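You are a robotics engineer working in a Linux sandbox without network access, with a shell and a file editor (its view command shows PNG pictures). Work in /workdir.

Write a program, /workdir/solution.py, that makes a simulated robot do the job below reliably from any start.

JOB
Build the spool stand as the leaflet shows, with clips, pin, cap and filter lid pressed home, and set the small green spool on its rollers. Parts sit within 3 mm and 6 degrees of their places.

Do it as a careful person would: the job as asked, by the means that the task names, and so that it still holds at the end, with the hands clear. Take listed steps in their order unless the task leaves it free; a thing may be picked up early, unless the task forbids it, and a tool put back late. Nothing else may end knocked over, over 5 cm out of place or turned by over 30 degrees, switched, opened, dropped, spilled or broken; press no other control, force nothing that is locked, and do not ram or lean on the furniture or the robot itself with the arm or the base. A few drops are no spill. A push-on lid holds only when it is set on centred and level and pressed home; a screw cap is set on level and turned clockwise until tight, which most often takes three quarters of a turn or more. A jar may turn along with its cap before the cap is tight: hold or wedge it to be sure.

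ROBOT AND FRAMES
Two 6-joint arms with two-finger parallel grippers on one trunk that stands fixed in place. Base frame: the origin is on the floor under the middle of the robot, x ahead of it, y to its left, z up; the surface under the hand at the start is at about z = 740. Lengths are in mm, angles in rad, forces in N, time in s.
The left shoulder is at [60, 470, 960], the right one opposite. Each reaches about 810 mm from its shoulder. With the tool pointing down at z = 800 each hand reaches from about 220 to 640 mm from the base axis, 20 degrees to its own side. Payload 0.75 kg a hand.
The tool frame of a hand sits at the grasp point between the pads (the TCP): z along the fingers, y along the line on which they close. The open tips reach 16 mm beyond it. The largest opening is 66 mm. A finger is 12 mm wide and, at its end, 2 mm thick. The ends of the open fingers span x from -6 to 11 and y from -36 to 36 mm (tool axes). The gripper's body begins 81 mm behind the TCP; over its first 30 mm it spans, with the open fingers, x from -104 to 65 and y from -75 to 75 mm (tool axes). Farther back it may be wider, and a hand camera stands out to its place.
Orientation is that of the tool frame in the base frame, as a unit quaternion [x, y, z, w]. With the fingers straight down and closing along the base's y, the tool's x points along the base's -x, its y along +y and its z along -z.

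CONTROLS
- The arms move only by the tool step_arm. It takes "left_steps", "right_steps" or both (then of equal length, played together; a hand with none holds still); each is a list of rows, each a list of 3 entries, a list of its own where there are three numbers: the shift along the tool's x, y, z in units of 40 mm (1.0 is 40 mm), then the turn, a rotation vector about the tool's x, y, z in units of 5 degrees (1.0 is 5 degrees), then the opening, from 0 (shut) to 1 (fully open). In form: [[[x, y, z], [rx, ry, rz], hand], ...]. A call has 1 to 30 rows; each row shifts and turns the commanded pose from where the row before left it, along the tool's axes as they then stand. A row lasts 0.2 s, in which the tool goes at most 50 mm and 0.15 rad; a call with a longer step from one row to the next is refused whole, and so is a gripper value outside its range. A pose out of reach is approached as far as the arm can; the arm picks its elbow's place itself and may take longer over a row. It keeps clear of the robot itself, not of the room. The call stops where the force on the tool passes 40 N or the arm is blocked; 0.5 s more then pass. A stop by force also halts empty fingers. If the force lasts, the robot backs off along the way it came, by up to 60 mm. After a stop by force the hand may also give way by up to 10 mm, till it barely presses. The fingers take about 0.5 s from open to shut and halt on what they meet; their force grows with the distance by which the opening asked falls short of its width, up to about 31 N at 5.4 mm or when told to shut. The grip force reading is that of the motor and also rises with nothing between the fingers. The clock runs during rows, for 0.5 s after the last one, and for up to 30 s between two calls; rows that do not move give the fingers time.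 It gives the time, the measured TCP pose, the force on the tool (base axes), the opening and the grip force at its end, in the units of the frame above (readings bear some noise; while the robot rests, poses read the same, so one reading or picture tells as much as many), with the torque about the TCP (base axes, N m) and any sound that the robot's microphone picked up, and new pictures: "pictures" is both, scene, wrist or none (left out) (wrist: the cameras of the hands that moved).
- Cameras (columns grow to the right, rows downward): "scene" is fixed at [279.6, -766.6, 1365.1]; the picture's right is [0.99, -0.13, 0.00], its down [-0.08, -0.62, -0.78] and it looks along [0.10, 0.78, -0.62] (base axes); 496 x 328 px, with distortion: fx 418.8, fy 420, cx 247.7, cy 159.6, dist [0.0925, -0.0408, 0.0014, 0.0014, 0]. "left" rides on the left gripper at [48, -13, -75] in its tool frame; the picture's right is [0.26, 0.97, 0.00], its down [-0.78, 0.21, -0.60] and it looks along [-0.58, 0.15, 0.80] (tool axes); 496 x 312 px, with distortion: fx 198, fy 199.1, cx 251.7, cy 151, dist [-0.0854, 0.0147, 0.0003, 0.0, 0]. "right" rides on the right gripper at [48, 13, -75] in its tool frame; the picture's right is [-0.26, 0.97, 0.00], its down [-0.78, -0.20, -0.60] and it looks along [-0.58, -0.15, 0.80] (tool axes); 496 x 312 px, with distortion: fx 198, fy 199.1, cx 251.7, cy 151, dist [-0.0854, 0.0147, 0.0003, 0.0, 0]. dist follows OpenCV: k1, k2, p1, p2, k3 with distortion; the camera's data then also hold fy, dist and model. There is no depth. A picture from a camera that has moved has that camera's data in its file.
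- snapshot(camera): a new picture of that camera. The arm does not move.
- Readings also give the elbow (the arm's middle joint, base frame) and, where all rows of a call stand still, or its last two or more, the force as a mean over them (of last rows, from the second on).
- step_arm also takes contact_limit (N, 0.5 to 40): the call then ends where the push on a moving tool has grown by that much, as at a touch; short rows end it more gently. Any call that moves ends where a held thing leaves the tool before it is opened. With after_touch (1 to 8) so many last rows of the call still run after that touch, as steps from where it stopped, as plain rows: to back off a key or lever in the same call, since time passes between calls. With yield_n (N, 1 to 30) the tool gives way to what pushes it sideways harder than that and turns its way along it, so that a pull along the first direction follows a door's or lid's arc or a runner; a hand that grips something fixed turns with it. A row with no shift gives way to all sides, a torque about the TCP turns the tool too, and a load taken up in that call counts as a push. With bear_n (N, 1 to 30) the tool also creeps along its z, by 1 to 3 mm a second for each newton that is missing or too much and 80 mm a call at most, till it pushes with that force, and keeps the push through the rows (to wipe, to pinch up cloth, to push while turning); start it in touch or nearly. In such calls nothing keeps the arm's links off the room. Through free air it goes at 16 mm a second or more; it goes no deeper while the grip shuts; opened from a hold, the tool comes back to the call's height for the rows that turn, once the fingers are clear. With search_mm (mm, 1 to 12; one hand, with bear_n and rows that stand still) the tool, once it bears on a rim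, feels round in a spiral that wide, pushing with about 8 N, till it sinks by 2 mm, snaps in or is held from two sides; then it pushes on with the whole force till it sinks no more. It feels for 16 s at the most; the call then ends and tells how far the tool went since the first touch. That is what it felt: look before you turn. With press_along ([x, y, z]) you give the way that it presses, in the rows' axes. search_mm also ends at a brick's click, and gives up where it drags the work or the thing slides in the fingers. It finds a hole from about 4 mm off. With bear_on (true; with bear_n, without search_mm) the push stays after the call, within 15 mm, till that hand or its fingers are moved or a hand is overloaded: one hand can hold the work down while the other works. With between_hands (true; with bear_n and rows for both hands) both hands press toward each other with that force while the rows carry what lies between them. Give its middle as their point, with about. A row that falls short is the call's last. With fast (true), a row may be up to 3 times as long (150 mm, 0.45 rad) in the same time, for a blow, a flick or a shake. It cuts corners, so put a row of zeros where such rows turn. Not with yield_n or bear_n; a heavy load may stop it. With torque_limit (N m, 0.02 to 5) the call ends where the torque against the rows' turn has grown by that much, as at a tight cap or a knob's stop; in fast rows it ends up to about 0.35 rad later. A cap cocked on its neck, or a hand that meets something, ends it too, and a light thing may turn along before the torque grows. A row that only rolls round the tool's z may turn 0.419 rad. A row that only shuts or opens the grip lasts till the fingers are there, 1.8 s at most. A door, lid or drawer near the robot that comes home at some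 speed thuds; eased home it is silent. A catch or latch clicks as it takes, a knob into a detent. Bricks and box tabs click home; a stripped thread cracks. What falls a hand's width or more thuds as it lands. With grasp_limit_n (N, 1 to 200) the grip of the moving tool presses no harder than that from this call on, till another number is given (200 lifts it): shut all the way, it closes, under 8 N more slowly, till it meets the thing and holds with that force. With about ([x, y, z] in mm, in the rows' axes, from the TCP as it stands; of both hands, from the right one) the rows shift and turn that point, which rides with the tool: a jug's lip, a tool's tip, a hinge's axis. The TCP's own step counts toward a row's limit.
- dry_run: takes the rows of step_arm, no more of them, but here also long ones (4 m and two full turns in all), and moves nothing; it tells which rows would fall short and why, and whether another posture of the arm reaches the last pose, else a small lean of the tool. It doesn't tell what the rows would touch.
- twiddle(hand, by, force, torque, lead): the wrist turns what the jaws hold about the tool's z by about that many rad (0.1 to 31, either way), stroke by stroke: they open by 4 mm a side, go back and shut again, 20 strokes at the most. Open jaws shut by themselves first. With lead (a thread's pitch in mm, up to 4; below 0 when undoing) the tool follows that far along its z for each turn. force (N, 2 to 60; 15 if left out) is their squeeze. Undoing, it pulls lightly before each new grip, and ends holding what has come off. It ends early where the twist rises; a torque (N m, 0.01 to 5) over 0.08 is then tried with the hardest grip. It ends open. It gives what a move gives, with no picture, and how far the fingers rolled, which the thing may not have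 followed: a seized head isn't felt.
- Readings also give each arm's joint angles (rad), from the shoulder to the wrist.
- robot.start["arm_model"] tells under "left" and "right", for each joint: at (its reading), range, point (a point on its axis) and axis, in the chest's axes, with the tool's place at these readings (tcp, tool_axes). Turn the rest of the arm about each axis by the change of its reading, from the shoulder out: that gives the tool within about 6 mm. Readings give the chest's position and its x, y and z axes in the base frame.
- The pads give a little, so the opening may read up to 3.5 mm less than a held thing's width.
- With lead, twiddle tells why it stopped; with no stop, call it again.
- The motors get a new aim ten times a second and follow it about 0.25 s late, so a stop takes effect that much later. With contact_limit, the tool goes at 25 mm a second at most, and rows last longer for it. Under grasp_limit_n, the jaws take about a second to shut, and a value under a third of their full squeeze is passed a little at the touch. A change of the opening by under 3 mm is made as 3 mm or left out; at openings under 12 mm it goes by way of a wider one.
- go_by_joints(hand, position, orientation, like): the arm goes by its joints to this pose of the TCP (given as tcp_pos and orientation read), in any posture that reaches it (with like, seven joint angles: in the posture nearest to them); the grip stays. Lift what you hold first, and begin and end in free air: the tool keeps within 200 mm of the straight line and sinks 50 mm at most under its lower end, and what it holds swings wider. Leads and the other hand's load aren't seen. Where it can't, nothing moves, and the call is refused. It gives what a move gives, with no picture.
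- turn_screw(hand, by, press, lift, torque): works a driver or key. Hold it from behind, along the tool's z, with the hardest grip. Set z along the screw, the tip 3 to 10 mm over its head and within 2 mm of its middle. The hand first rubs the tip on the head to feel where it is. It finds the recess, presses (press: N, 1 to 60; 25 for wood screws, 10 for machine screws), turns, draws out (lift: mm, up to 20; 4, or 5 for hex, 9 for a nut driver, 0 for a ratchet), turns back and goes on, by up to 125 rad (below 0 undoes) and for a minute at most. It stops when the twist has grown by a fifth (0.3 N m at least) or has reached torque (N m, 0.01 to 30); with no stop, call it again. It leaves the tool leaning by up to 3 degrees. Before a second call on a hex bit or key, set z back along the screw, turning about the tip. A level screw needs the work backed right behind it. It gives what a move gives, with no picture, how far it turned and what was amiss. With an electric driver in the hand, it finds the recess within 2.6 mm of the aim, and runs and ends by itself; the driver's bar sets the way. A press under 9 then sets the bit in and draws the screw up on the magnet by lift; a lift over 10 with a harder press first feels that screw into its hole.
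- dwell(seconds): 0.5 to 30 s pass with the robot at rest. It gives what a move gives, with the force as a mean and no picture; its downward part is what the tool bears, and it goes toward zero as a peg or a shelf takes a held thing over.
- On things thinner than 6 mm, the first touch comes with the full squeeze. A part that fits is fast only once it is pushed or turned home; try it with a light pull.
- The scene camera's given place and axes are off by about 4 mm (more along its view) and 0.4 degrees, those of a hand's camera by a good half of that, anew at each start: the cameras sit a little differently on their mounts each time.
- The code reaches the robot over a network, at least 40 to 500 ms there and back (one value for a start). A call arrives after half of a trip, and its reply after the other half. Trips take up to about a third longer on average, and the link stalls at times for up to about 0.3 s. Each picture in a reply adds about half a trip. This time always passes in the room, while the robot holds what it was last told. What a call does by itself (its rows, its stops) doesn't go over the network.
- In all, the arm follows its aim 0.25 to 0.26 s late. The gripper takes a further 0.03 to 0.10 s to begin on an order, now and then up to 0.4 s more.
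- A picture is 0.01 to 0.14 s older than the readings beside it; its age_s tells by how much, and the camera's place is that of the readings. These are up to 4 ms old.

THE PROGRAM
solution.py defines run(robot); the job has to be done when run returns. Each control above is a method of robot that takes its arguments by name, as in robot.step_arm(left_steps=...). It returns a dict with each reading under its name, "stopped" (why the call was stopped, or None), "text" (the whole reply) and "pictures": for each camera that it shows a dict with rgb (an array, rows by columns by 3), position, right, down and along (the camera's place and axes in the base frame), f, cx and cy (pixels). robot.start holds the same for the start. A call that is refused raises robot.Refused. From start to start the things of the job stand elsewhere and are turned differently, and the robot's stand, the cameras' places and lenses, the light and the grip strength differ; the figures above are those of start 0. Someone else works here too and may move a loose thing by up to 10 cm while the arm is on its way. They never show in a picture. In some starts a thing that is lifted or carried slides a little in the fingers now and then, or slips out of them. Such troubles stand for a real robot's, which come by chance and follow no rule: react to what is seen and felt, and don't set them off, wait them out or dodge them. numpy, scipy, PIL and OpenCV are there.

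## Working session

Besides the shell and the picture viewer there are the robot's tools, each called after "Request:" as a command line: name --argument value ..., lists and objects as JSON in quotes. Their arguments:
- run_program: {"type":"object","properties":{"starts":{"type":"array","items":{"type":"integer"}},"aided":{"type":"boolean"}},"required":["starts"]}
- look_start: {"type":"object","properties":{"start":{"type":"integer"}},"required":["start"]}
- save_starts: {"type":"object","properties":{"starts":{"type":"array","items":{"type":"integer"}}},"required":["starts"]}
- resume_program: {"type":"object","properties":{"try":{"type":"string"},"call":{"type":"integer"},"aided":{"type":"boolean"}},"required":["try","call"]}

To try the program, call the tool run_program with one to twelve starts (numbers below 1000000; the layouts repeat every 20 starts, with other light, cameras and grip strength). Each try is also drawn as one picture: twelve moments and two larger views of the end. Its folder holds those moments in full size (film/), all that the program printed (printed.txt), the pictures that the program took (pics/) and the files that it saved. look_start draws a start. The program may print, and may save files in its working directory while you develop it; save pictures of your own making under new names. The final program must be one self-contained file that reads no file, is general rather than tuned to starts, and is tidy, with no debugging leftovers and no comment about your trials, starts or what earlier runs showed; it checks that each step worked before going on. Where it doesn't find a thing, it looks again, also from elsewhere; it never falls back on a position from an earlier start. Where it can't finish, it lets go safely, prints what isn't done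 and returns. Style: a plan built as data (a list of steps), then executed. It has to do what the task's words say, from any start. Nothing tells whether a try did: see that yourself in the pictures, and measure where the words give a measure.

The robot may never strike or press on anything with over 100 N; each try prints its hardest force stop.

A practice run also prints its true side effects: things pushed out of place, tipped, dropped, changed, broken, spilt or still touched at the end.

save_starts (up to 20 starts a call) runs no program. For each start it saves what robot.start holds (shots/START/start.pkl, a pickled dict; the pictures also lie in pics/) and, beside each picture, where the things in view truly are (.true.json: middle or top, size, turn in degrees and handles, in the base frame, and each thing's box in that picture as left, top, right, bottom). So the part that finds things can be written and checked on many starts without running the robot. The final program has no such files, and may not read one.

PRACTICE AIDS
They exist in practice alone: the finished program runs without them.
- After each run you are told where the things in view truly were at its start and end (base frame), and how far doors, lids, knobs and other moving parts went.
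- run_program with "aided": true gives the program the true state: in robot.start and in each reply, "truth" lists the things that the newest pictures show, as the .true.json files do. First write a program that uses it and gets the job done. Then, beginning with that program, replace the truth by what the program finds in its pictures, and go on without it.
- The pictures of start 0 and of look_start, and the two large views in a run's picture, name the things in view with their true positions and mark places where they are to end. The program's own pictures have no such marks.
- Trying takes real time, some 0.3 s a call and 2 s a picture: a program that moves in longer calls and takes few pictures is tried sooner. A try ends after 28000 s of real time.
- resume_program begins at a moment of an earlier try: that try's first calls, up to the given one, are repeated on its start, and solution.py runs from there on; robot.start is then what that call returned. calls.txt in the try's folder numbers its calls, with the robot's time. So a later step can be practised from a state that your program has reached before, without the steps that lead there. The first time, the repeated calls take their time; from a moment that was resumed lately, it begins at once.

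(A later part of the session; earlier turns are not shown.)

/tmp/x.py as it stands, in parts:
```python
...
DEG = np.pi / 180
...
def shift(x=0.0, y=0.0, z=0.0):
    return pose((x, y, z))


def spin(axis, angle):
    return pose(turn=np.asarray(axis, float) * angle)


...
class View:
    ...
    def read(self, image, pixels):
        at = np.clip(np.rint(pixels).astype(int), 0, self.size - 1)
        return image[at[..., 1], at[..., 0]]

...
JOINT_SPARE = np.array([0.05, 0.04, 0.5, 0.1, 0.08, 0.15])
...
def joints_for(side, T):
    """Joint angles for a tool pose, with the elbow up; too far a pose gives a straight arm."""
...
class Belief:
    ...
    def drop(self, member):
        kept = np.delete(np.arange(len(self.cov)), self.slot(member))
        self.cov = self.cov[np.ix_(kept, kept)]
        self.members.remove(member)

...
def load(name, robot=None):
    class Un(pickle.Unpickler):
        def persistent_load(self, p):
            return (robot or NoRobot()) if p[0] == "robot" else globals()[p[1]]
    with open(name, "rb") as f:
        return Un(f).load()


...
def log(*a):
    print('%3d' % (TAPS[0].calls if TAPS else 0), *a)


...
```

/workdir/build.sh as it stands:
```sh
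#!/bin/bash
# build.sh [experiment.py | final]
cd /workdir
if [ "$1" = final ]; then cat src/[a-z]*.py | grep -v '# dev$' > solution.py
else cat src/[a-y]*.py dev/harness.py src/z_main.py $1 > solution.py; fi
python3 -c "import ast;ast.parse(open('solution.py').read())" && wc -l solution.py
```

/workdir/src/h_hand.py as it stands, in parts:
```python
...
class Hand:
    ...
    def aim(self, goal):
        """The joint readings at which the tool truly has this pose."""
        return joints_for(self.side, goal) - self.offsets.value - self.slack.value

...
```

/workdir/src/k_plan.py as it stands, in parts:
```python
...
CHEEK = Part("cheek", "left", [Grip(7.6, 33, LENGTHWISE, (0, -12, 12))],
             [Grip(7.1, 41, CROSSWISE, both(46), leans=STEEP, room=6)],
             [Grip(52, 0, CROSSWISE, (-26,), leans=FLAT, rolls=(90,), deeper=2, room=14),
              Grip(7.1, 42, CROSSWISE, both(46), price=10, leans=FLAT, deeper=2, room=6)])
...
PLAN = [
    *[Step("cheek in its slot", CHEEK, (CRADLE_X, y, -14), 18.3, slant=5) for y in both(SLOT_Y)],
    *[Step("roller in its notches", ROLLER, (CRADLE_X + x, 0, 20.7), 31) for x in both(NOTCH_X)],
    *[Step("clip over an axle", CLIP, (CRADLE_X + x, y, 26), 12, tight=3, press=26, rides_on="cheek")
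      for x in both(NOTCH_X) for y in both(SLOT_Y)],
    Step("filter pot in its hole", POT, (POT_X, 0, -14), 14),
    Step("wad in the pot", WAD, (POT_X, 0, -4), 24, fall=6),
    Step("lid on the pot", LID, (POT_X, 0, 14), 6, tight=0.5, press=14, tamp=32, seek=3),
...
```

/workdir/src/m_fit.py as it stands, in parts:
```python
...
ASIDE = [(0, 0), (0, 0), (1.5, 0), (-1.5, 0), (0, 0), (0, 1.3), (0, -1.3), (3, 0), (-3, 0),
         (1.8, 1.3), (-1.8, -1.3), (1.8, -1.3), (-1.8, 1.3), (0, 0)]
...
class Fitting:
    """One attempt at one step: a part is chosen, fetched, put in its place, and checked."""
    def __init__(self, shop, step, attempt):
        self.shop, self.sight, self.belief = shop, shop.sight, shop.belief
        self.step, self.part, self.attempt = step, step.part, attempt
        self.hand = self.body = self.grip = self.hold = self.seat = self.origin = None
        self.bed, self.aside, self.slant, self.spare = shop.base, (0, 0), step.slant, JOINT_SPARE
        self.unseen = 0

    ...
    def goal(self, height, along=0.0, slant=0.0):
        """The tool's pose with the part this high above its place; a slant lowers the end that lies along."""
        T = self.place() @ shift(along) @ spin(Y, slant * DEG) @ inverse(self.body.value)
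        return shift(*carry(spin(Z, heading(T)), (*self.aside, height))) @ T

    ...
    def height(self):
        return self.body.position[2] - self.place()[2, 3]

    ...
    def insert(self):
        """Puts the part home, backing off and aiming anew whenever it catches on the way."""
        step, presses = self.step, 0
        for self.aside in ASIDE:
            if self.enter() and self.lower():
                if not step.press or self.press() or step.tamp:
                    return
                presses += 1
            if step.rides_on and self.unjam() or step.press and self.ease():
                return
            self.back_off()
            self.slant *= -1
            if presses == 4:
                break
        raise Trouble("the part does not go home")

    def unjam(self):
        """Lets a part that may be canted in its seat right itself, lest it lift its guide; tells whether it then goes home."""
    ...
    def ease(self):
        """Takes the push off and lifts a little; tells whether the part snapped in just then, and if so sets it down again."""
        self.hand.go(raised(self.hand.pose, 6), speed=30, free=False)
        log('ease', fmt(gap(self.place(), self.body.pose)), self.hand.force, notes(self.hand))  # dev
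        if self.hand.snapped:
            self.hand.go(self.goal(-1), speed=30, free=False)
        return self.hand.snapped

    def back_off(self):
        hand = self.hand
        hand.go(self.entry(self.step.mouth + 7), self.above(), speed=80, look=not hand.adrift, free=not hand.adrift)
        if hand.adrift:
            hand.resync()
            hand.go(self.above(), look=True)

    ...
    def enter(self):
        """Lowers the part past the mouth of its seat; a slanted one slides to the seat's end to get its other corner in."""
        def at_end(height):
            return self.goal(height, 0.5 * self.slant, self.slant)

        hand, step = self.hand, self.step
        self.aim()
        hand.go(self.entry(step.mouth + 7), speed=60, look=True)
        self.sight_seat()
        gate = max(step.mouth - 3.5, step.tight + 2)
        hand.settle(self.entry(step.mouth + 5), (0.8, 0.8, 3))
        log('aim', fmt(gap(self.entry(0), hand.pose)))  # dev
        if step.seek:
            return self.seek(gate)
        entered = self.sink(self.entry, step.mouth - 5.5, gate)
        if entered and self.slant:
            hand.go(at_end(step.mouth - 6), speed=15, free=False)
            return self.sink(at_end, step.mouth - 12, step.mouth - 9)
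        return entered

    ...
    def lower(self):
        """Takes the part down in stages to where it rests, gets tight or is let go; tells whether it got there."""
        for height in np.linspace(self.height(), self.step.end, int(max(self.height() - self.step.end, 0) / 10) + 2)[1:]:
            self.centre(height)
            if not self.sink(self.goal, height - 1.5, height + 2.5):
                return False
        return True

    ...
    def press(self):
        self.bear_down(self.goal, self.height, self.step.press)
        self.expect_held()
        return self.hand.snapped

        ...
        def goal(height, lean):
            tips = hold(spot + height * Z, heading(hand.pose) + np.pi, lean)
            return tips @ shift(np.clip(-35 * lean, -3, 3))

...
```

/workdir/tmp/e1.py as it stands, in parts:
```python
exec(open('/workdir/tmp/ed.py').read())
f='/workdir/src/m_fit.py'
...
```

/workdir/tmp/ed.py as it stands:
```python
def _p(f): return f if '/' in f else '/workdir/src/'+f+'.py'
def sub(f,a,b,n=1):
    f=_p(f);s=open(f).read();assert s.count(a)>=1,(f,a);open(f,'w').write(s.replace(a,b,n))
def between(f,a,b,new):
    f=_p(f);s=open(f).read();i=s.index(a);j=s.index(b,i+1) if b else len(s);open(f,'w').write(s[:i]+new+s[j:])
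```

```bash
cd /workdir && grep -v found runs/063_start476/printed.txt | grep -v '^$' | grep -A22 "does not go home" | cut -c1-130;  grep -v found runs/063_start476/printed.txt | grep " load " | head -18 | cut -c1-80; python3 - <<'E'
import pickle
R={c:r for c,_,_,r in pickle.load(open('/workdir/runs/063_start476/replies.pkl','rb'))[1:]}
import numpy as np
from scipy.spatial.transform import Rotation as Ro
for c in (64,67,69,70,82,83,93,94,191):
    T=[t for t in R[c].get('truth') or [] if 'cheek' in t['name']]
    t=max(T,key=lambda t:t['centre'][2]);z=Ro.from_quat(R[c]['left_orientation']).as_matrix()[:,2]
    print(c,t['centre'],t['tilt'],np.degrees(np.arccos(-z[2])).round(1),np.round(R[c]['left_joint angles'],2))
E
```

```text
cheek in its slot, attempt 1: the part does not go home
301 == cheek in its slot left price 4 lean 2/0
302 hover True 0.70 [3.4 -1.0 -4.4 | 1.3 1.0 1.7]
303 around True 0.80 [-1.2 -2.6 0.1 | 0.9 1.2 0.1]
308 shut 6.5 31.4 True 0.92 [0.5 -1.0 -1.1 | 0.8 1.6 -0.6]
310 seat 0.96 [-6.3 3.3 40.9 | 1.0 0.9 -0.5]
310 load 0.88 [0.1 1.0 1.1 | -0.9 -1.4 0.1]
311 seat 1.00 [-3.2 -0.1 27.9 | 1.7 4.4 -0.2]
313 aim [-0.1 0.2 22.5 | 0.1 0.1 0.0]
314 try 14.8 [-2.7 2.2 14.0 | 2.0 4.5 0.1] [ 1.4 -2.   3.1] 
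316 try 9.3 [0.1 0.6 8.0 | 2.2 5.2 -0.0] [0.6 0.4 5.7] 
317 try 2.5 [0.8 0.7 -0.9 | 0.2 0.2 0.2] [ 10.2 -11.9  -2. ] 
320 left True 0.69 [0.1 -0.1 -1.3 | 0.1 0.5 0.3] 
320 == roller in its notches left price 8 lean 0/10
321 hover True 0.81 [0.0 -0.0 0.2 | 0.0 -0.1 0.3]
322 around True 0.79 [-1.8 0.8 -1.5 | 0.5 -0.1 -0.4]
325 shut 20.9 30.9 True 0.76 [0.0 0.2 -0.2 | 0.1 -0.7 0.2]
327 seat 1.00 [-1.4 3.2 61.9 | 0.2 0.2 0.3]
327 load 0.89 [0.0 -0.0 -0.2 | 0.1 -0.2 -0.4]
328 seat 1.00 [-1.5 -1.2 35.8 | 0.0 0.4 -0.3]
329 aim [-0.5 -0.0 33.0 | 0.5 0.2 -0.3]
330 try 27.5 [-0.5 2.3 21.9 | 0.6 0.2 0.1] [-3.8  5.7  1.8] 
331 try 17.1 [0.5 1.9 9.2 | 0.5 -0.0 0.3] [ 3.6 -4.6  1.8] 
 43 load 0.93 [-0.7 0.7 -0.7 | -0.3 0.1 0.2]
 52 load 0.79 [-0.6 0.6 -0.7 | -0.2 0.2 0.2]
 69 load 0.92 [-2.3 0.3 0.2 | -0.4 -7.7 0.6]
 82 load 0.95 [-1.5 0.4 -0.2 | -0.7 -7.0 0.5]
 93 load 0.94 [-1.3 0.5 -0.3 | -0.6 -6.6 0.7]
102 load 0.91 [4.0 0.5 -2.3 | -0.6 0.2 0.9]
110 load 0.68 [4.4 0.4 -2.6 | -0.4 0.7 1.2]
120 load 0.79 [5.0 0.4 -3.0 | -0.4 1.5 1.3]
130 load 0.83 [5.5 0.4 -3.4 | -0.4 2.1 1.4]
138 load 0.86 [5.9 0.4 -3.6 | -0.4 2.3 1.4]
145 load 0.90 [6.2 0.3 -3.8 | -0.3 2.7 1.4]
155 load 0.84 [6.3 0.3 -4.1 | -0.4 3.1 1.5]
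163 load 0.74 [6.6 0.3 -4.2 | -0.3 3.4 1.6]
173 load 0.85 [6.7 0.3 -4.3 | -0.3 3.9 1.7]
181 load 0.88 [6.9 0.3 -4.4 | -0.4 3.8 1.5]
191 load 0.83 [7.0 0.3 -4.5 | -0.4 4.4 1.6]
310 load 0.88 [0.1 1.0 1.1 | -0.9 -1.4 0.1]
327 load 0.89 [0.0 -0.0 -0.2 | 0.1 -0.2 -0.4]
64 [374.0, -26.0, 772.0] 0 3.4 [ 0.25  0.36  0.    2.08 -0.06  0.65  2.16]
67 [374.0, -26.0, 772.0] 0 3.6 [ 0.25  0.36  0.    2.08 -0.05  0.65  2.15]
69 [403.0, 38.0, 817.0] 5 3.1 [ 0.91  0.9   0.    0.87 -0.05  1.36  0.56]
70 [395.0, 38.0, 792.0] 8 10.7 [0.87 1.23 0.   0.34 0.06 1.75 0.53]
82 [401.0, 36.0, 834.0] 3 5.3 [0.88 1.05 0.   0.54 0.02 1.64 0.52]
83 [401.0, 34.0, 791.0] 1 1.8 [ 0.9   0.99  0.    0.8  -0.02  1.38  0.54]
93 [402.0, 37.0, 822.0] 3 4.7 [0.88 1.03 0.   0.62 0.02 1.57 0.52]
94 [397.0, 36.0, 795.0] 8 9.6 [0.88 1.21 0.   0.37 0.05 1.72 0.53]
191 [406.0, 34.0, 822.0] 5 6.2 [ 0.92  0.86  0.    0.94 -0.07  1.26  0.59]
```

```bash
cd /workdir && python3 - <<'E'
exec(open('/workdir/tmp/ed.py').read())
sub('m_fit','''        step, presses = self.step, 0
        for self.aside in ASIDE:
            if self.enter() and self.lower():
                if not step.press or self.press() or step.tamp:
                    return
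                presses += 1
            if step.rides_on and self.unjam() or step.press and self.ease():
                return
            self.back_off()
            self.slant *= -1
            if presses == 4:
''','''        step, presses = self.step, 0
        for retries, self.aside in enumerate(ASIDE):
            if self.enter() and self.lower():
                if not step.press or self.press() or step.tamp:
                    return
                presses += 1
            if step.rides_on and self.unjam() or step.press and self.ease():
                return
            if step.slant and retries and self.height() < step.mouth - 8:
                return
            self.back_off()
            if presses == 4:
''')
sub('m_fit','''        """Puts the part home, backing off and aiming anew whenever it catches on the way."""
''','''        """Puts the part home, aiming anew whenever it catches; one that keeps wedging in its slot is left to drop."""
''')
sub('m_fit','''        hand, step = self.hand, self.step
        self.aim()
''','''        def elbow_bend(slant):
            return min(joints_for(hand.side, self.goal(step.mouth, slant=slant))[2], 0.7)

        hand, step = self.hand, self.step
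        self.aim()
        self.slant = max((-self.slant, self.slant), key=elbow_bend)
''')
sub('m_fit','''(0, 0), step.slant, JOINT_SPARE''','''(0, 0), -step.slant, JOINT_SPARE''')
sub('k_plan','''24, fall=6)''','''24, fall=8)''')
E
cat > tmp/pitch2.py <<'E'

_aim, _back = Fitting.aim, Fitting.back_off


def _false_aim(self):
    if getattr(self, 'true_value', None) is not None:
        self.body.value = self.true_value
    _aim(self)
    if self.part is CHEEK and self.step.slant and self.attempt == 1:
        self.true_value = self.body.value
        a = (4, -6, 7, -4)[(int(self.hand.robot.start['left_tcp_pos'][0] * 10) + len(self.shop.seats)) % 4]
        self.body.value = self.body.value @ shift(z=40) @ spin(Y, a * DEG) @ shift(z=-40)
        log('FALSE', a)


Fitting.aim = _false_aim
PLAN[:] = [s for s in PLAN if s.part.kind in ("cheek",)]
E
./build.sh tmp/pitch2.py
```

```text
2368 solution.py
```

Request:
run_program --starts '[476,461,465,478]' --aided true

```text
start 476: the program ran to its end; ended at 178 s after 75 calls; force stops 0; side effects: none; picture: runs/064_start476/film.png
truly, at the start (base frame, mm): spool stand base middle [484.0, 33.0, 750.0], turned 47.0 degrees; side cheek middle [364.0, 355.0, 770.0], turned -73.0 degrees; spool roller middle [409.0, 276.0, 758.0], turned -73.0 degrees; side cheek middle [422.0, 372.0, 770.0], turned -73.0 degrees; spool roller middle [424.0, 223.0, 758.0], turned -73.0 degrees; filter pot middle [455.0, -168.0, 761.0], turned -88.0 degrees; filter wad middle [458.0, -238.0, 759.0], turned -88.0 degrees; guide pulley middle [533.0, -235.0, 751.0], turned -88.0 degrees; small green spool middle [518.0, 345.0, 814.0], turned -73.0 degrees; axle clip middle [380.0, -166.0, 756.0], turned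 -88.0 degrees; axle clip middle [382.0, -221.0, 756.0], turned -88.0 degrees; axle clip middle [385.0, -276.0, 756.0], turned -88.0 degrees; axle clip middle [387.0, -331.0, 756.0], turned -88.0 degrees; filter lid middle [461.0, -313.0, 752.0], turned -88.0 degrees; pulley pin middle [530.0, -165.0, 764.0], turned -88.0 degrees; pin cap middle [536.0, -310.0, 751.0], turned -88.0 degrees
truly, at the end (base frame, mm): spool stand base middle [426.0, -16.0, 750.0], turned -21.0 degrees; side cheek middle [376.0, -34.0, 779.0], turned -21.0 degrees; side cheek middle [393.0, 33.0, 772.0], turned 159.0 degrees; spool roller middle [424.0, 223.0, 758.0], turned -74.0 degrees; filter pot middle [455.0, -168.0, 761.0], turned -88.0 degrees; filter wad middle [458.0, -238.0, 759.0], turned -88.0 degrees; guide pulley middle [533.0, -235.0, 751.0], turned -88.0 degrees; small green spool middle [518.0, 345.0, 814.0], turned -74.0 degrees; axle clip middle [380.0, -166.0, 756.0], turned -88.0 degrees; axle clip middle [382.0, -221.0, 756.0], turned -88.0 degrees; axle clip middle [385.0, -276.0, 756.0], turned -88.0 degrees; axle clip middle [387.0, -331.0, 756.0], turned -88.0 degrees; filter lid middle [461.0, -313.0, 752.0], turned -88.0 degrees; pulley pin middle [530.0, -165.0, 764.0], turned -88.0 degrees; pin cap middle [536.0, -310.0, 751.0], turned -88.0 degrees; spool stand parts tray middle [461.0, 327.0, 746.0], turned -74.0 degrees

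start 461: the program ran to its end; ended at 361 s after 195 calls; force stops 0; side effects: none; picture: runs/064_start461/film.png
truly, at the start (base frame, mm): spool stand base middle [476.0, 100.0, 750.0], turned -74.0 degrees; side cheek middle [331.0, 474.0, 770.0], turned -85.0 degrees; spool roller middle [359.0, 387.0, 758.0], turned -85.0 degrees; side cheek middle [391.0, 479.0, 770.0], turned -85.0 degrees; spool roller middle [364.0, 333.0, 758.0], turned -85.0 degrees; filter pot middle [389.0, -148.0, 761.0], turned -75.0 degrees; filter wad middle [407.0, -215.0, 759.0], turned -75.0 degrees; guide pulley middle [480.0, -195.0, 751.0], turned -75.0 degrees; small green spool middle [480.0, 434.0, 814.0], turned -85.0 degrees; axle clip middle [315.0, -163.0, 756.0], turned -75.0 degrees; axle clip middle [330.0, -216.0, 756.0], turned -75.0 degrees; axle clip middle [344.0, -269.0, 756.0], turned -75.0 degrees; axle clip middle [359.0, -322.0, 756.0], turned -75.0 degrees; filter lid middle [427.0, -287.0, 752.0], turned -75.0 degrees; pulley pin middle [461.0, -128.0, 764.0], turned -75.0 degrees; pin cap middle [500.0, -267.0, 751.0], turned -75.0 degrees
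truly, at the end (base frame, mm): spool stand base middle [324.0, 32.0, 750.0], turned 144.0 degrees; side cheek middle [342.0, -23.0, 772.0], turned -36.0 degrees; spool roller middle [359.0, 387.0, 758.0], turned -85.0 degrees; side cheek middle [382.0, 31.0, 772.0], turned 144.0 degrees; spool roller middle [364.0, 333.0, 758.0], turned -85.0 degrees; filter pot middle [389.0, -148.0, 761.0], turned -75.0 degrees; filter wad middle [407.0, -215.0, 759.0], turned -75.0 degrees; guide pulley middle [480.0, -195.0, 751.0], turned -75.0 degrees; small green spool middle [480.0, 434.0, 814.0], turned -85.0 degrees; axle clip middle [315.0, -163.0, 756.0], turned -75.0 degrees; axle clip middle [330.0, -216.0, 756.0], turned -75.0 degrees; axle clip middle [344.0, -269.0, 756.0], turned -75.0 degrees; axle clip middle [359.0, -322.0, 756.0], turned -75.0 degrees; filter lid middle [427.0, -287.0, 752.0], turned -75.0 degrees; pin cap middle [500.0, -267.0, 751.0], turned -75.0 degrees; spool stand parts tray middle [421.0, 427.0, 746.0], turned -85.0 degrees

start 465: the program ran to its end; ended at 205 s after 86 calls; force stops 0; side effects: none; picture: runs/064_start465/film.png
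truly, at the start (base frame, mm): spool stand base middle [409.0, 137.0, 750.0], turned -95.0 degrees; side cheek middle [311.0, 520.0, 770.0], turned -86.0 degrees; spool roller middle [337.0, 432.0, 758.0], turned -86.0 degrees; side cheek middle [371.0, 524.0, 770.0], turned -86.0 degrees; spool roller middle [341.0, 378.0, 758.0], turned -86.0 degrees; filter pot middle [420.0, -88.0, 761.0], turned -87.0 degrees; filter wad middle [424.0, -158.0, 759.0], turned -87.0 degrees; guide pulley middle [498.0, -154.0, 751.0], turned -87.0 degrees; small green spool middle [460.0, 476.0, 814.0], turned -86.0 degrees; axle clip middle [345.0, -87.0, 756.0], turned -87.0 degrees; axle clip middle [348.0, -142.0, 756.0], turned -87.0 degrees; axle clip middle [350.0, -197.0, 756.0], turned -87.0 degrees; axle clip middle [353.0, -252.0, 756.0], turned -87.0 degrees; filter lid middle [427.0, -233.0, 752.0], turned -87.0 degrees; pulley pin middle [495.0, -84.0, 764.0], turned -87.0 degrees; pin cap middle [502.0, -229.0, 751.0], turned -87.0 degrees
truly, at the end (base frame, mm): spool stand base middle [371.0, 22.0, 750.0], turned -6.0 degrees; side cheek middle [320.0, -8.0, 772.0], turned 174.0 degrees; spool roller middle [337.0, 432.0, 758.0], turned -86.0 degrees; side cheek middle [327.0, 60.0, 772.0], turned 174.0 degrees; spool roller middle [341.0, 378.0, 758.0], turned -86.0 degrees; filter pot middle [420.0, -89.0, 761.0], turned -87.0 degrees; filter wad middle [423.0, -159.0, 759.0], turned -87.0 degrees; guide pulley middle [498.0, -155.0, 751.0], turned -87.0 degrees; small green spool middle [460.0, 476.0, 814.0], turned -86.0 degrees; axle clip middle [345.0, -88.0, 756.0], turned -87.0 degrees; axle clip middle [347.0, -143.0, 756.0], turned -87.0 degrees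; axle clip middle [350.0, -197.0, 756.0], turned -87.0 degrees; axle clip middle [353.0, -252.0, 756.0], turned -87.0 degrees; filter lid middle [427.0, -233.0, 752.0], turned -87.0 degrees; pulley pin middle [495.0, -85.0, 764.0], turned -87.0 degrees; pin cap middle [502.0, -230.0, 751.0], turned -87.0 degrees

start 478: the program ran to its end; ended at 243 s after 101 calls; force stops 0; side effects: none; picture: runs/064_start478/film.png
truly, at the start (base frame, mm): spool stand base middle [429.0, -9.0, 750.0], turned -52.0 degrees; side cheek middle [363.0, 340.0, 770.0], turned -85.0 degrees; spool roller middle [391.0, 253.0, 758.0], turned -85.0 degrees; side cheek middle [423.0, 345.0, 770.0], turned -85.0 degrees; spool roller middle [396.0, 198.0, 758.0], turned -85.0 degrees; filter pot middle [475.0, -221.0, 761.0], turned -88.0 degrees; filter wad middle [477.0, -291.0, 759.0], turned -88.0 degrees; guide pulley middle [552.0, -288.0, 751.0], turned -88.0 degrees; small green spool middle [512.0, 299.0, 814.0], turned -85.0 degrees; axle clip middle [399.0, -218.0, 756.0], turned -88.0 degrees; axle clip middle [401.0, -273.0, 756.0], turned -88.0 degrees; axle clip middle [403.0, -328.0, 756.0], turned -88.0 degrees; axle clip middle [405.0, -383.0, 756.0], turned -88.0 degrees; filter lid middle [480.0, -366.0, 752.0], turned -88.0 degrees; pulley pin middle [550.0, -218.0, 764.0], turned -88.0 degrees; pin cap middle [555.0, -363.0, 751.0], turned -88.0 degrees
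truly, at the end (base frame, mm): spool stand base middle [418.0, -32.0, 750.0], turned -41.0 degrees; side cheek middle [360.0, -26.0, 772.0], turned -41.0 degrees; spool roller middle [391.0, 253.0, 758.0], turned -85.0 degrees; side cheek middle [405.0, 25.0, 772.0], turned -41.0 degrees; spool roller middle [395.0, 198.0, 758.0], turned -85.0 degrees; filter wad middle [477.0, -291.0, 759.0], turned -88.0 degrees; guide pulley middle [552.0, -288.0, 751.0], turned -88.0 degrees; small green spool middle [512.0, 299.0, 814.0], turned -85.0 degrees; axle clip middle [399.0, -218.0, 756.0], turned -88.0 degrees; axle clip middle [401.0, -273.0, 756.0], turned -88.0 degrees; axle clip middle [403.0, -328.0, 756.0], turned -88.0 degrees; axle clip middle [405.0, -383.0, 756.0], turned -88.0 degrees; filter lid middle [480.0, -366.0, 752.0], turned -88.0 degrees; pulley pin middle [550.0, -218.0, 764.0], turned -88.0 degrees; pin cap middle [555.0, -363.0, 751.0], turned -88.0 degrees; spool stand parts tray middle [453.0, 292.0, 746.0], turned -85.0 degrees
```

```bash
cd /workdir && grep -v found runs/064_start476/printed.txt | grep -v '^$' | awk '$1>=55 || /attempt/' | cut -c1-130; for s in 461 465 478; do echo "# $s"; grep -E "FALSE|left |attempt| try " runs/064_start$s/printed.txt | awk '{ if ($2=="try") printf "t%s ", $6; else if ($2=="FALSE") printf "| F%s ",$3; else print $0}' | cut -c1-700; done
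```

```text
 56 left True 0.63 [0.5 -0.3 1.4 | -0.1 2.7 0.8] 
 56 == cheek in its slot left price 8 lean 1/0
 57 hover True 0.81 [0.7 -0.1 -0.2 | 0.1 -0.2 0.0]
 58 around True 0.91 [2.0 -1.7 3.0 | -0.7 -0.7 0.0]
 61 shut 6.5 31.1 True 0.95 [0.1 -0.7 0.1 | 0.1 0.2 -0.2]
 63 seat 0.83 [0.7 0.9 49.4 | 0.1 0.2 0.5]
 63 load 0.87 [0.7 0.9 -0.1 | -0.9 -0.1 0.2]
 63 FALSE 7
 64 seat 0.86 [-5.7 3.1 19.3 | 2.1 5.0 -0.2]
 65 aim [-0.1 0.6 22.7 | 0.4 0.1 -0.0]
 66 try 14.8 [-3.4 -0.5 15.6 | 1.3 4.6 -0.3] [-0.5 -0.7  5.3] 
 67 try 14.8 [-3.3 0.7 13.5 | 1.4 4.7 0.0] [-2.2  3.7  8. ] 
 69 try 9.3 [-3.3 2.3 5.6 | 2.6 5.4 -0.1] [-14.9  18.    3.9] 
 70 try 2.5 [-2.0 1.3 0.5 | 0.1 0.3 0.0] [  8.5 -12.   -0.8] 
 73 left True 0.80 [-0.1 0.1 -1.7 | 0.1 -0.4 0.1] 
The spool stand is built and the spool is on its rollers.
# 461
 34 == cheek in its slot left price 6 lean 5/5
| F4 t14.0 t13.4 | F4 t17.3 | F4 t13.9 t12.7 | F4 t13.8 t13.1 | F4 t13.2 t12.9 | F4 t13.5 t11.8 | F4 t14.2 t6.9 t3.0 t1.7 103 left True 0.91 [0.4 -0.1 -0.4 | -0.3 -0.3 0.2] 
103 == cheek in its slot left price 8 lean 1/0
| F-6 t13.5 t11.6 t8.8 t5.4 | F-6 t13.2 t11.1 t10.4 | F-6 t11.7 t12.3 | F-6 t16.4 t15.1 | F-6 t14.6 t12.6 | F-6 t15.3 t15.5 | F-6 t15.7 t15.8 | F-6 t12.6 t9.9 t7.7 t8.0 175 left True 0.79 [-1.2 -0.6 3.9 | -0.4 -2.4 -0.2] 
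cheek in its slot, attempt 1: the part stands proud of its place
176 == cheek in its slot left price 1 lean 2/0
t10.6 t4.5 t-0.9 193 left True 0.81 [0.1 -0.0 -0.9 | -0.2 -0.1 0.0] 
# 465
 31 == cheek in its slot left price 4 lean 0/0
| F4 t13.6 t7.2 t1.2  49 left True 0.84 [-0.0 -0.2 -1.3 | 0.1 -0.2 -0.0] 
 49 == cheek in its slot left price 8 lean 10/10
| F-6 t21.3 | F-6 t14.2 t13.2 | F-6 t19.4 | F-6 t14.0 t7.6 t1.7  84 left True 0.87 [-0.1 0.1 -1.2 | 0.2 0.4 0.0] 
# 478
 32 == cheek in its slot left price 5 lean 5/5
| F-6 t21.7 | F-6 t13.4 t12.4 | F-6 t11.2 t7.7 t6.6  59 left True 0.86 [1.3 -0.3 11.0 | 0.5 -2.9 0.6] 
cheek in its slot, attempt 1: the part stands proud of its place
 60 == cheek in its slot left price 4 lean 8/5
t9.8 t6.8 t1.0  75 left True 0.91 [0.2 -0.1 -1.4 | -0.1 -0.8 0.0] 
 75 == cheek in its slot left price 9 lean 5/5
| F7 t14.6 t12.1 | F7 t11.4 t9.0 t5.4  99 left True 0.80 [0.1 0.5 -1.0 | 0.5 0.1 0.2] 
```

```bash
cd /workdir && grep -v found runs/064_start476/printed.txt | grep -v '^$' | awk '$1>=38 && $1<=56' | cut -c1-130; ls runs/064_start476/ | grep -E "v00(5|7)"; python3 - <<'E'
import cv2,glob,numpy as np
a=[cv2.imread(f) for f in sorted(glob.glob('/workdir/runs/064_start476/v0056*'))+sorted(glob.glob('/workdir/runs/064_start476/v0073*'))]
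cv2.imwrite('/workdir/tmp/o.png',np.hstack([cv2.resize(x,(744,468)) for x in a[:2]]))
E
```

```text
 38 seat 1.00 [4.5 -1.6 22.3 | -1.6 -4.2 0.4]
 41 aim [-0.4 0.2 22.7 | 0.0 0.1 0.0]
 42 try 14.8 [4.4 -1.5 13.5 | -1.9 -5.0 0.2] [ 1.8 -3.1  3.8] 
 44 try 9.3 [-2.4 0.2 9.9 | -1.8 -4.8 0.0] [ 0.9 -1.5  6.6] 
 45 try 9.3 [-1.5 0.5 8.9 | -2.1 -4.6 0.3] [-2.   2.9  8.5] 
 46 try 2.5 [-3.2 -0.5 8.9 | 0.6 -0.3 -0.5] [-13.8  24.   12.6] 
 47 seat 0.94 [2.4 -2.8 51.1 | -2.3 -5.9 -0.2]
 47 load 0.86 [2.5 0.4 1.6 | -0.5 1.6 -0.1]
 47 FALSE -6
 48 seat 1.00 [-5.8 0.2 24.1 | 1.9 4.8 -0.2]
 49 aim [-0.2 -0.6 24.0 | -0.1 -0.0 0.2]
 50 try 14.8 [-3.9 1.2 13.8 | 1.8 4.7 0.0] [ 0.9 -3.4  3.1] 
 52 try 9.3 [4.0 -1.8 11.6 | 1.5 4.4 0.1] [-0.4  0.9  8.2] 
 53 try 9.3 [2.2 -0.4 10.0 | 1.9 4.7 0.0] [-3.9  7.9  7.7] 
 56 left True 0.63 [0.5 -0.3 1.4 | -0.1 2.7 0.8] 
 56 == cheek in its slot left price 8 lean 1/0
v0056_cheek_left.jpg
v0056_cheek_left.pkl
v0057_cheek_hover.jpg
v0057_cheek_hover.pkl
v0058_cheek_around.jpg
v0058_cheek_around.pkl
v0073_cheek_left.jpg
v0073_cheek_left.pklTraceback (most recent call last):
  File "<stdin>", line 3, in <module>
cv2.error: OpenCV(4.12.0) /io/opencv/modules/imgproc/src/resize.cpp:4208: error: (-215:Assertion failed) !ssize.empty() in function 'resize'
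```

View /workdir/tmp/o.png

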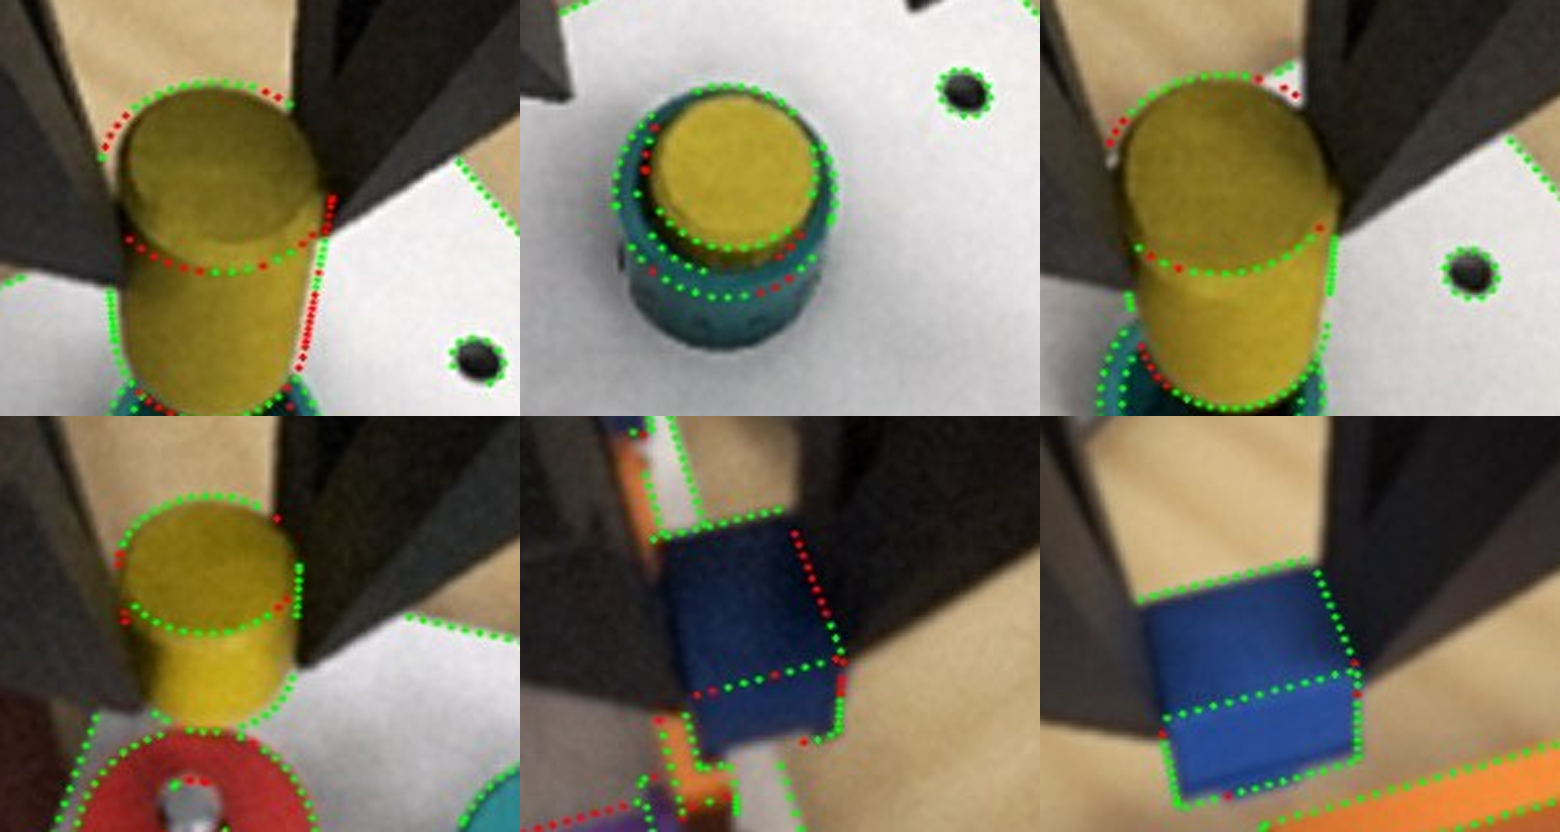

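```bash
cd /workdir && python3 - <<'E'
import cv2,glob,numpy as np
a=[cv2.imread(f) for f in sorted(glob.glob('/workdir/runs/064_start476/v0056*.jpg'))+sorted(glob.glob('/workdir/runs/064_start476/v0073*.jpg'))]
cv2.imwrite('/workdir/tmp/o.png',np.hstack([cv2.resize(x,(744,468)) for x in a[:2]]))
E
cat dev/harness.py | head -70
```

```text
# ================================================================ DEV HARNESS
import io, pickle, time, traceback, os
np.set_printoptions(suppress=True, precision=1, linewidth=170)


TAPS = []
REPLIES = []


class Tap:
    def __init__(self, robot, calls=0):
        self._robot, self.calls, self.pics, self.last = robot, calls, 0, robot.start
        TAPS[:] = [self]

    def __getattr__(self, name):
        f = getattr(self._robot, name)
        if name not in ("step_arm", "dwell", "go_by_joints", "snapshot", "dry_run", "twiddle"):
            return f

        def call(*a, **k):
            self.calls += 1
            r = f(*a, **k)
            self.last = r
            REPLIES.append((self.calls, name, k, r))
            self.pics += len(r.get("pictures") or {})
            return r
        return call


class Pk(pickle.Pickler):
    def persistent_id(self, o):
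        if isinstance(o, Tap) or type(o).__name__ == 'NoRobot':
            return ("robot", "")
        if isinstance(o, type) and globals().get(o.__name__) is o and o.__module__ == __name__:
            return ("cls", o.__name__)
        return None


class NoRobot:
    calls = 0


def dump(obj, name):
    with open(name, "wb") as f:
        Pk(f, 4).dump(obj)


def load(name, robot=None):
    class Un(pickle.Unpickler):
        def persistent_load(self, p):
            return (robot or NoRobot()) if p[0] == "robot" else globals()[p[1]]
    with open(name, "rb") as f:
        return Un(f).load()


def _view_state(v):
    d = dict(v.__dict__)
    d["light"] = np.float16(d["light"])
    return d


def _view_restore(v, d):
    v.__dict__.update(d)
    v.light = np.float32(v.light)


View.__getstate__, View.__setstate__ = _view_state, _view_restore
Hand.__getstate__ = lambda h: {**h.__dict__, "reply": {k: v for k, v in h.reply.items() if k != "pictures"}}
```

View /workdir/tmp/o.png

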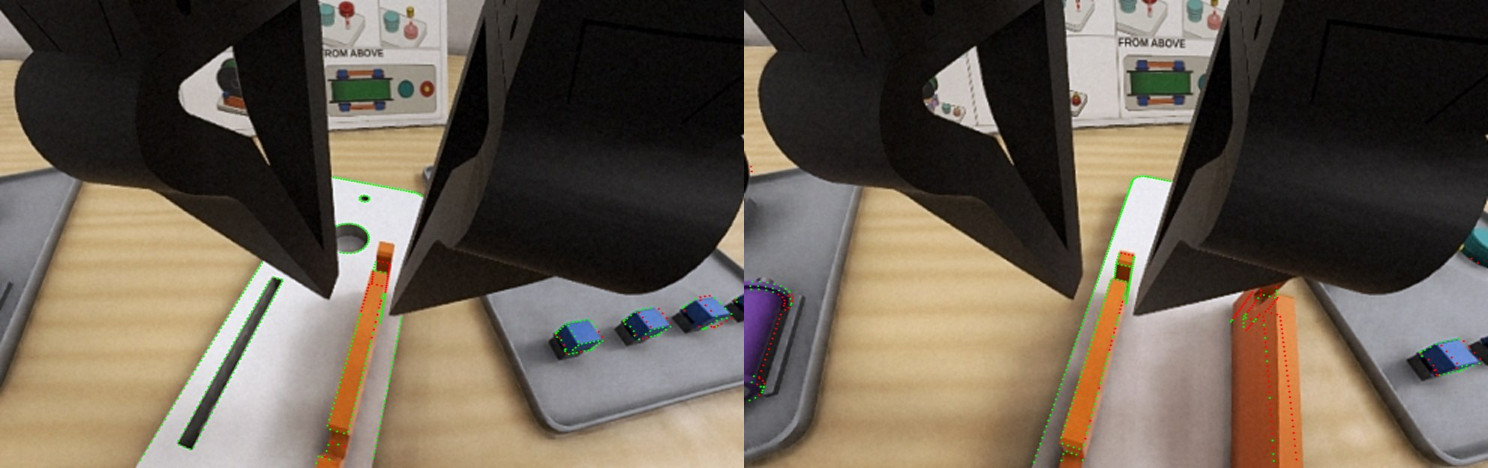

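```bash
cd /workdir && sed -n 70,120p dev/harness.py; cat src/g_belief.py | sed -n 1,120p
```

```text
Hand.__getstate__ = lambda h: {**h.__dict__, "reply": {k: v for k, v in h.reply.items() if k != "pictures"}}


def draw(hand, sightings, scale=2, hidden=True):
    v = hand.view
    im = (np.clip(v.light, 0, 1) ** (1 / 2.4) * 255).astype(np.uint8)[..., ::-1].copy()
    im = cv2.resize(im, None, fx=scale, fy=scale, interpolation=cv2.INTER_CUBIC)
    for b, e in sightings:
        T = inverse(hand.camera.pose) @ b.pose
        px = v.project(carry(T, e.points))
        good = (np.abs(e.misses(v, T)[0]) < 1) & (e.strength > 0.1) if e.strength is not None else np.ones(len(px), bool)
        for p, g in zip(px, good):
            cv2.circle(im, tuple(int(a) for a in np.rint(((p + 0.5) * scale - 0.5) * 8)), 6, (0, 255, 0) if g else (0, 0, 255), -1, cv2.LINE_AA, 3)
    return im[::-1, ::-1].copy()


def overlay(sight, hand, scale=2, bodies=None):
    out = []
    sight.mask_fingers(hand)
    for b in (sight.bodies if bodies is None else bodies):
        placed = sight.placed(hand, b)
        if carry(placed[0][1], b.shape.middle)[2] > 10:
            e = visible_edges(hand.view, placed, 0)
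            if len(e.points) > 1:
                e.search(hand.view, placed[0][1], 2)
                out.append((b, e))
    return draw(hand, out, scale)


def shot(shop, hand, tag, state=False):
    if hand.view is None:
        return
    name = "v%04d_%s" % (hand.robot.calls, tag)
    cv2.imwrite(name + ".jpg", overlay(shop.sight, hand), [cv2.IMWRITE_JPEG_QUALITY, 88])
    if state:
        shots, shop.ground.shots = shop.ground.shots, []
        dump(shop, name + ".pkl")
        shop.ground.shots = shots


def fmt(g):
    return "[%.1f %.1f %.1f | %.1f %.1f %.1f]" % (*g[:3], *(np.asarray(g[3:]) / DEG))


def raw(hand, tag):
    cv2.imwrite("r%04d_%s.png" % (hand.robot.calls, tag), hand.reply["pictures"][hand.side]["rgb"][::-1, ::-1, 2::-1])


def resume(robot, path):
    robot = Tap(robot, int(''.join(c for c in os.path.basename(path) if c.isdigit())[:4]))
    return robot, load('/workdir/runs/' + path, robot)
# ---------------------------------------------------------------- estimates


def spread(shift_mm, turn_degrees):
    """Standard deviations of a pose."""
    return np.r_[np.broadcast_to(shift_mm, 3), np.broadcast_to(turn_degrees, 3) * DEG]


class Belief:
    """One joint Gaussian over the errors of all estimates, six numbers each."""

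    def __init__(self):
        self.members, self.cov = [], np.zeros((0, 0))

    def slot(self, member):
        start = 6 * self.members.index(member)
        return slice(start, start + 6)

    def reset(self, member, sigma):
        """Forgets what was known of a member, or takes it in."""
        if member not in self.members:
            self.members.append(member)
            self.cov = np.pad(self.cov, (0, 6))
        self.fade(member, 0.0)
        self.doubt(member, sigma)

    def fade(self, member, kept):
        self.cov[self.slot(member)] *= kept
        self.cov[:, self.slot(member)] *= kept

    def doubt(self, member, sigma):
        """Adds uncertainty, given as standard deviations or as rows of independent shifts and turns."""
        rows = np.diag(sigma) if np.ndim(sigma) == 1 else sigma
        self.cov[self.slot(member), self.slot(member)] += rows.T @ rows

    def drop(self, member):
        kept = np.delete(np.arange(len(self.cov)), self.slot(member))
        self.cov = self.cov[np.ix_(kept, kept)]
        self.members.remove(member)

    def hand_over(self, body, carrier):
        """From now on the body moves with another carrier."""
        twists, T = self.twists(body), body.pose
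        body.carrier, body.value = carrier, T if carrier is None else inverse(carrier.pose) @ T
        change = np.eye(len(self.cov))
        change[self.slot(body)] = np.linalg.solve(body.twists()[0][1], twists - self.twists(carrier))
        self.cov = change @ self.cov @ change.T

    def correct(self, step):
        for member, part in zip(self.members, step.reshape(-1, 6)):
            member.correct(part)

    def save(self):
        return list(self.members), self.cov.copy(), [member.value for member in self.members]

    def restore(self, saved):
        self.members, self.cov = list(saved[0]), saved[1].copy()
        for member, value in zip(self.members, saved[2]):
            member.value = value

    def twists(self, thing):
        """The twist of a body or hand in the base frame by each of the estimated numbers."""
        twists = np.zeros((6, len(self.cov)))
        while thing is not None:
            for member, part in thing.twists():
                if member in self.members:
                    twists[:, self.slot(member)] += part
            thing = thing.carrier
        return twists

    def slopes(self, camera, body):
        """The twist of a body in a camera's frame by each of the estimated numbers."""
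        return adjoint(inverse(camera.pose)) @ (self.twists(body) - self.twists(camera))


def adjoint(T):
    """Takes twists (shift of the origin, turn) out of the frame that T places."""
    return np.block([[T[:3, :3], skew(T[:3, 3]) @ T[:3, :3]], [np.zeros((3, 3)), T[:3, :3]]])


@dataclass(eq=False)
class Angles:
    """What has to be added to an arm's joint readings."""
    value: np.ndarray

    def correct(self, step):
        self.value = self.value + step


@dataclass(eq=False)
class Body:
    """A thing with its pose in the frame of what carries it: a hand, another body, or None for the room."""
    kind: object
    value: np.ndarray
    carrier: object = None
    sightings: int = 0

    @property
    def pose(self):
        return self.value if self.carrier is None else self.carrier.pose @ self.value

    @property
    def position(self):
        return self.pose[:3, 3]

    @property
    def upright(self):
        return tilt(self.pose) < 45 * DEG

    @property
    def shape(self):
        return SHAPES[self.kind]

    def correct(self, step):
        self.value = nudge(self.value, step)

    def twists(self):
        return [(self, adjoint(self.pose @ pose(turn=self.value[:3, :3].T)))]
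```

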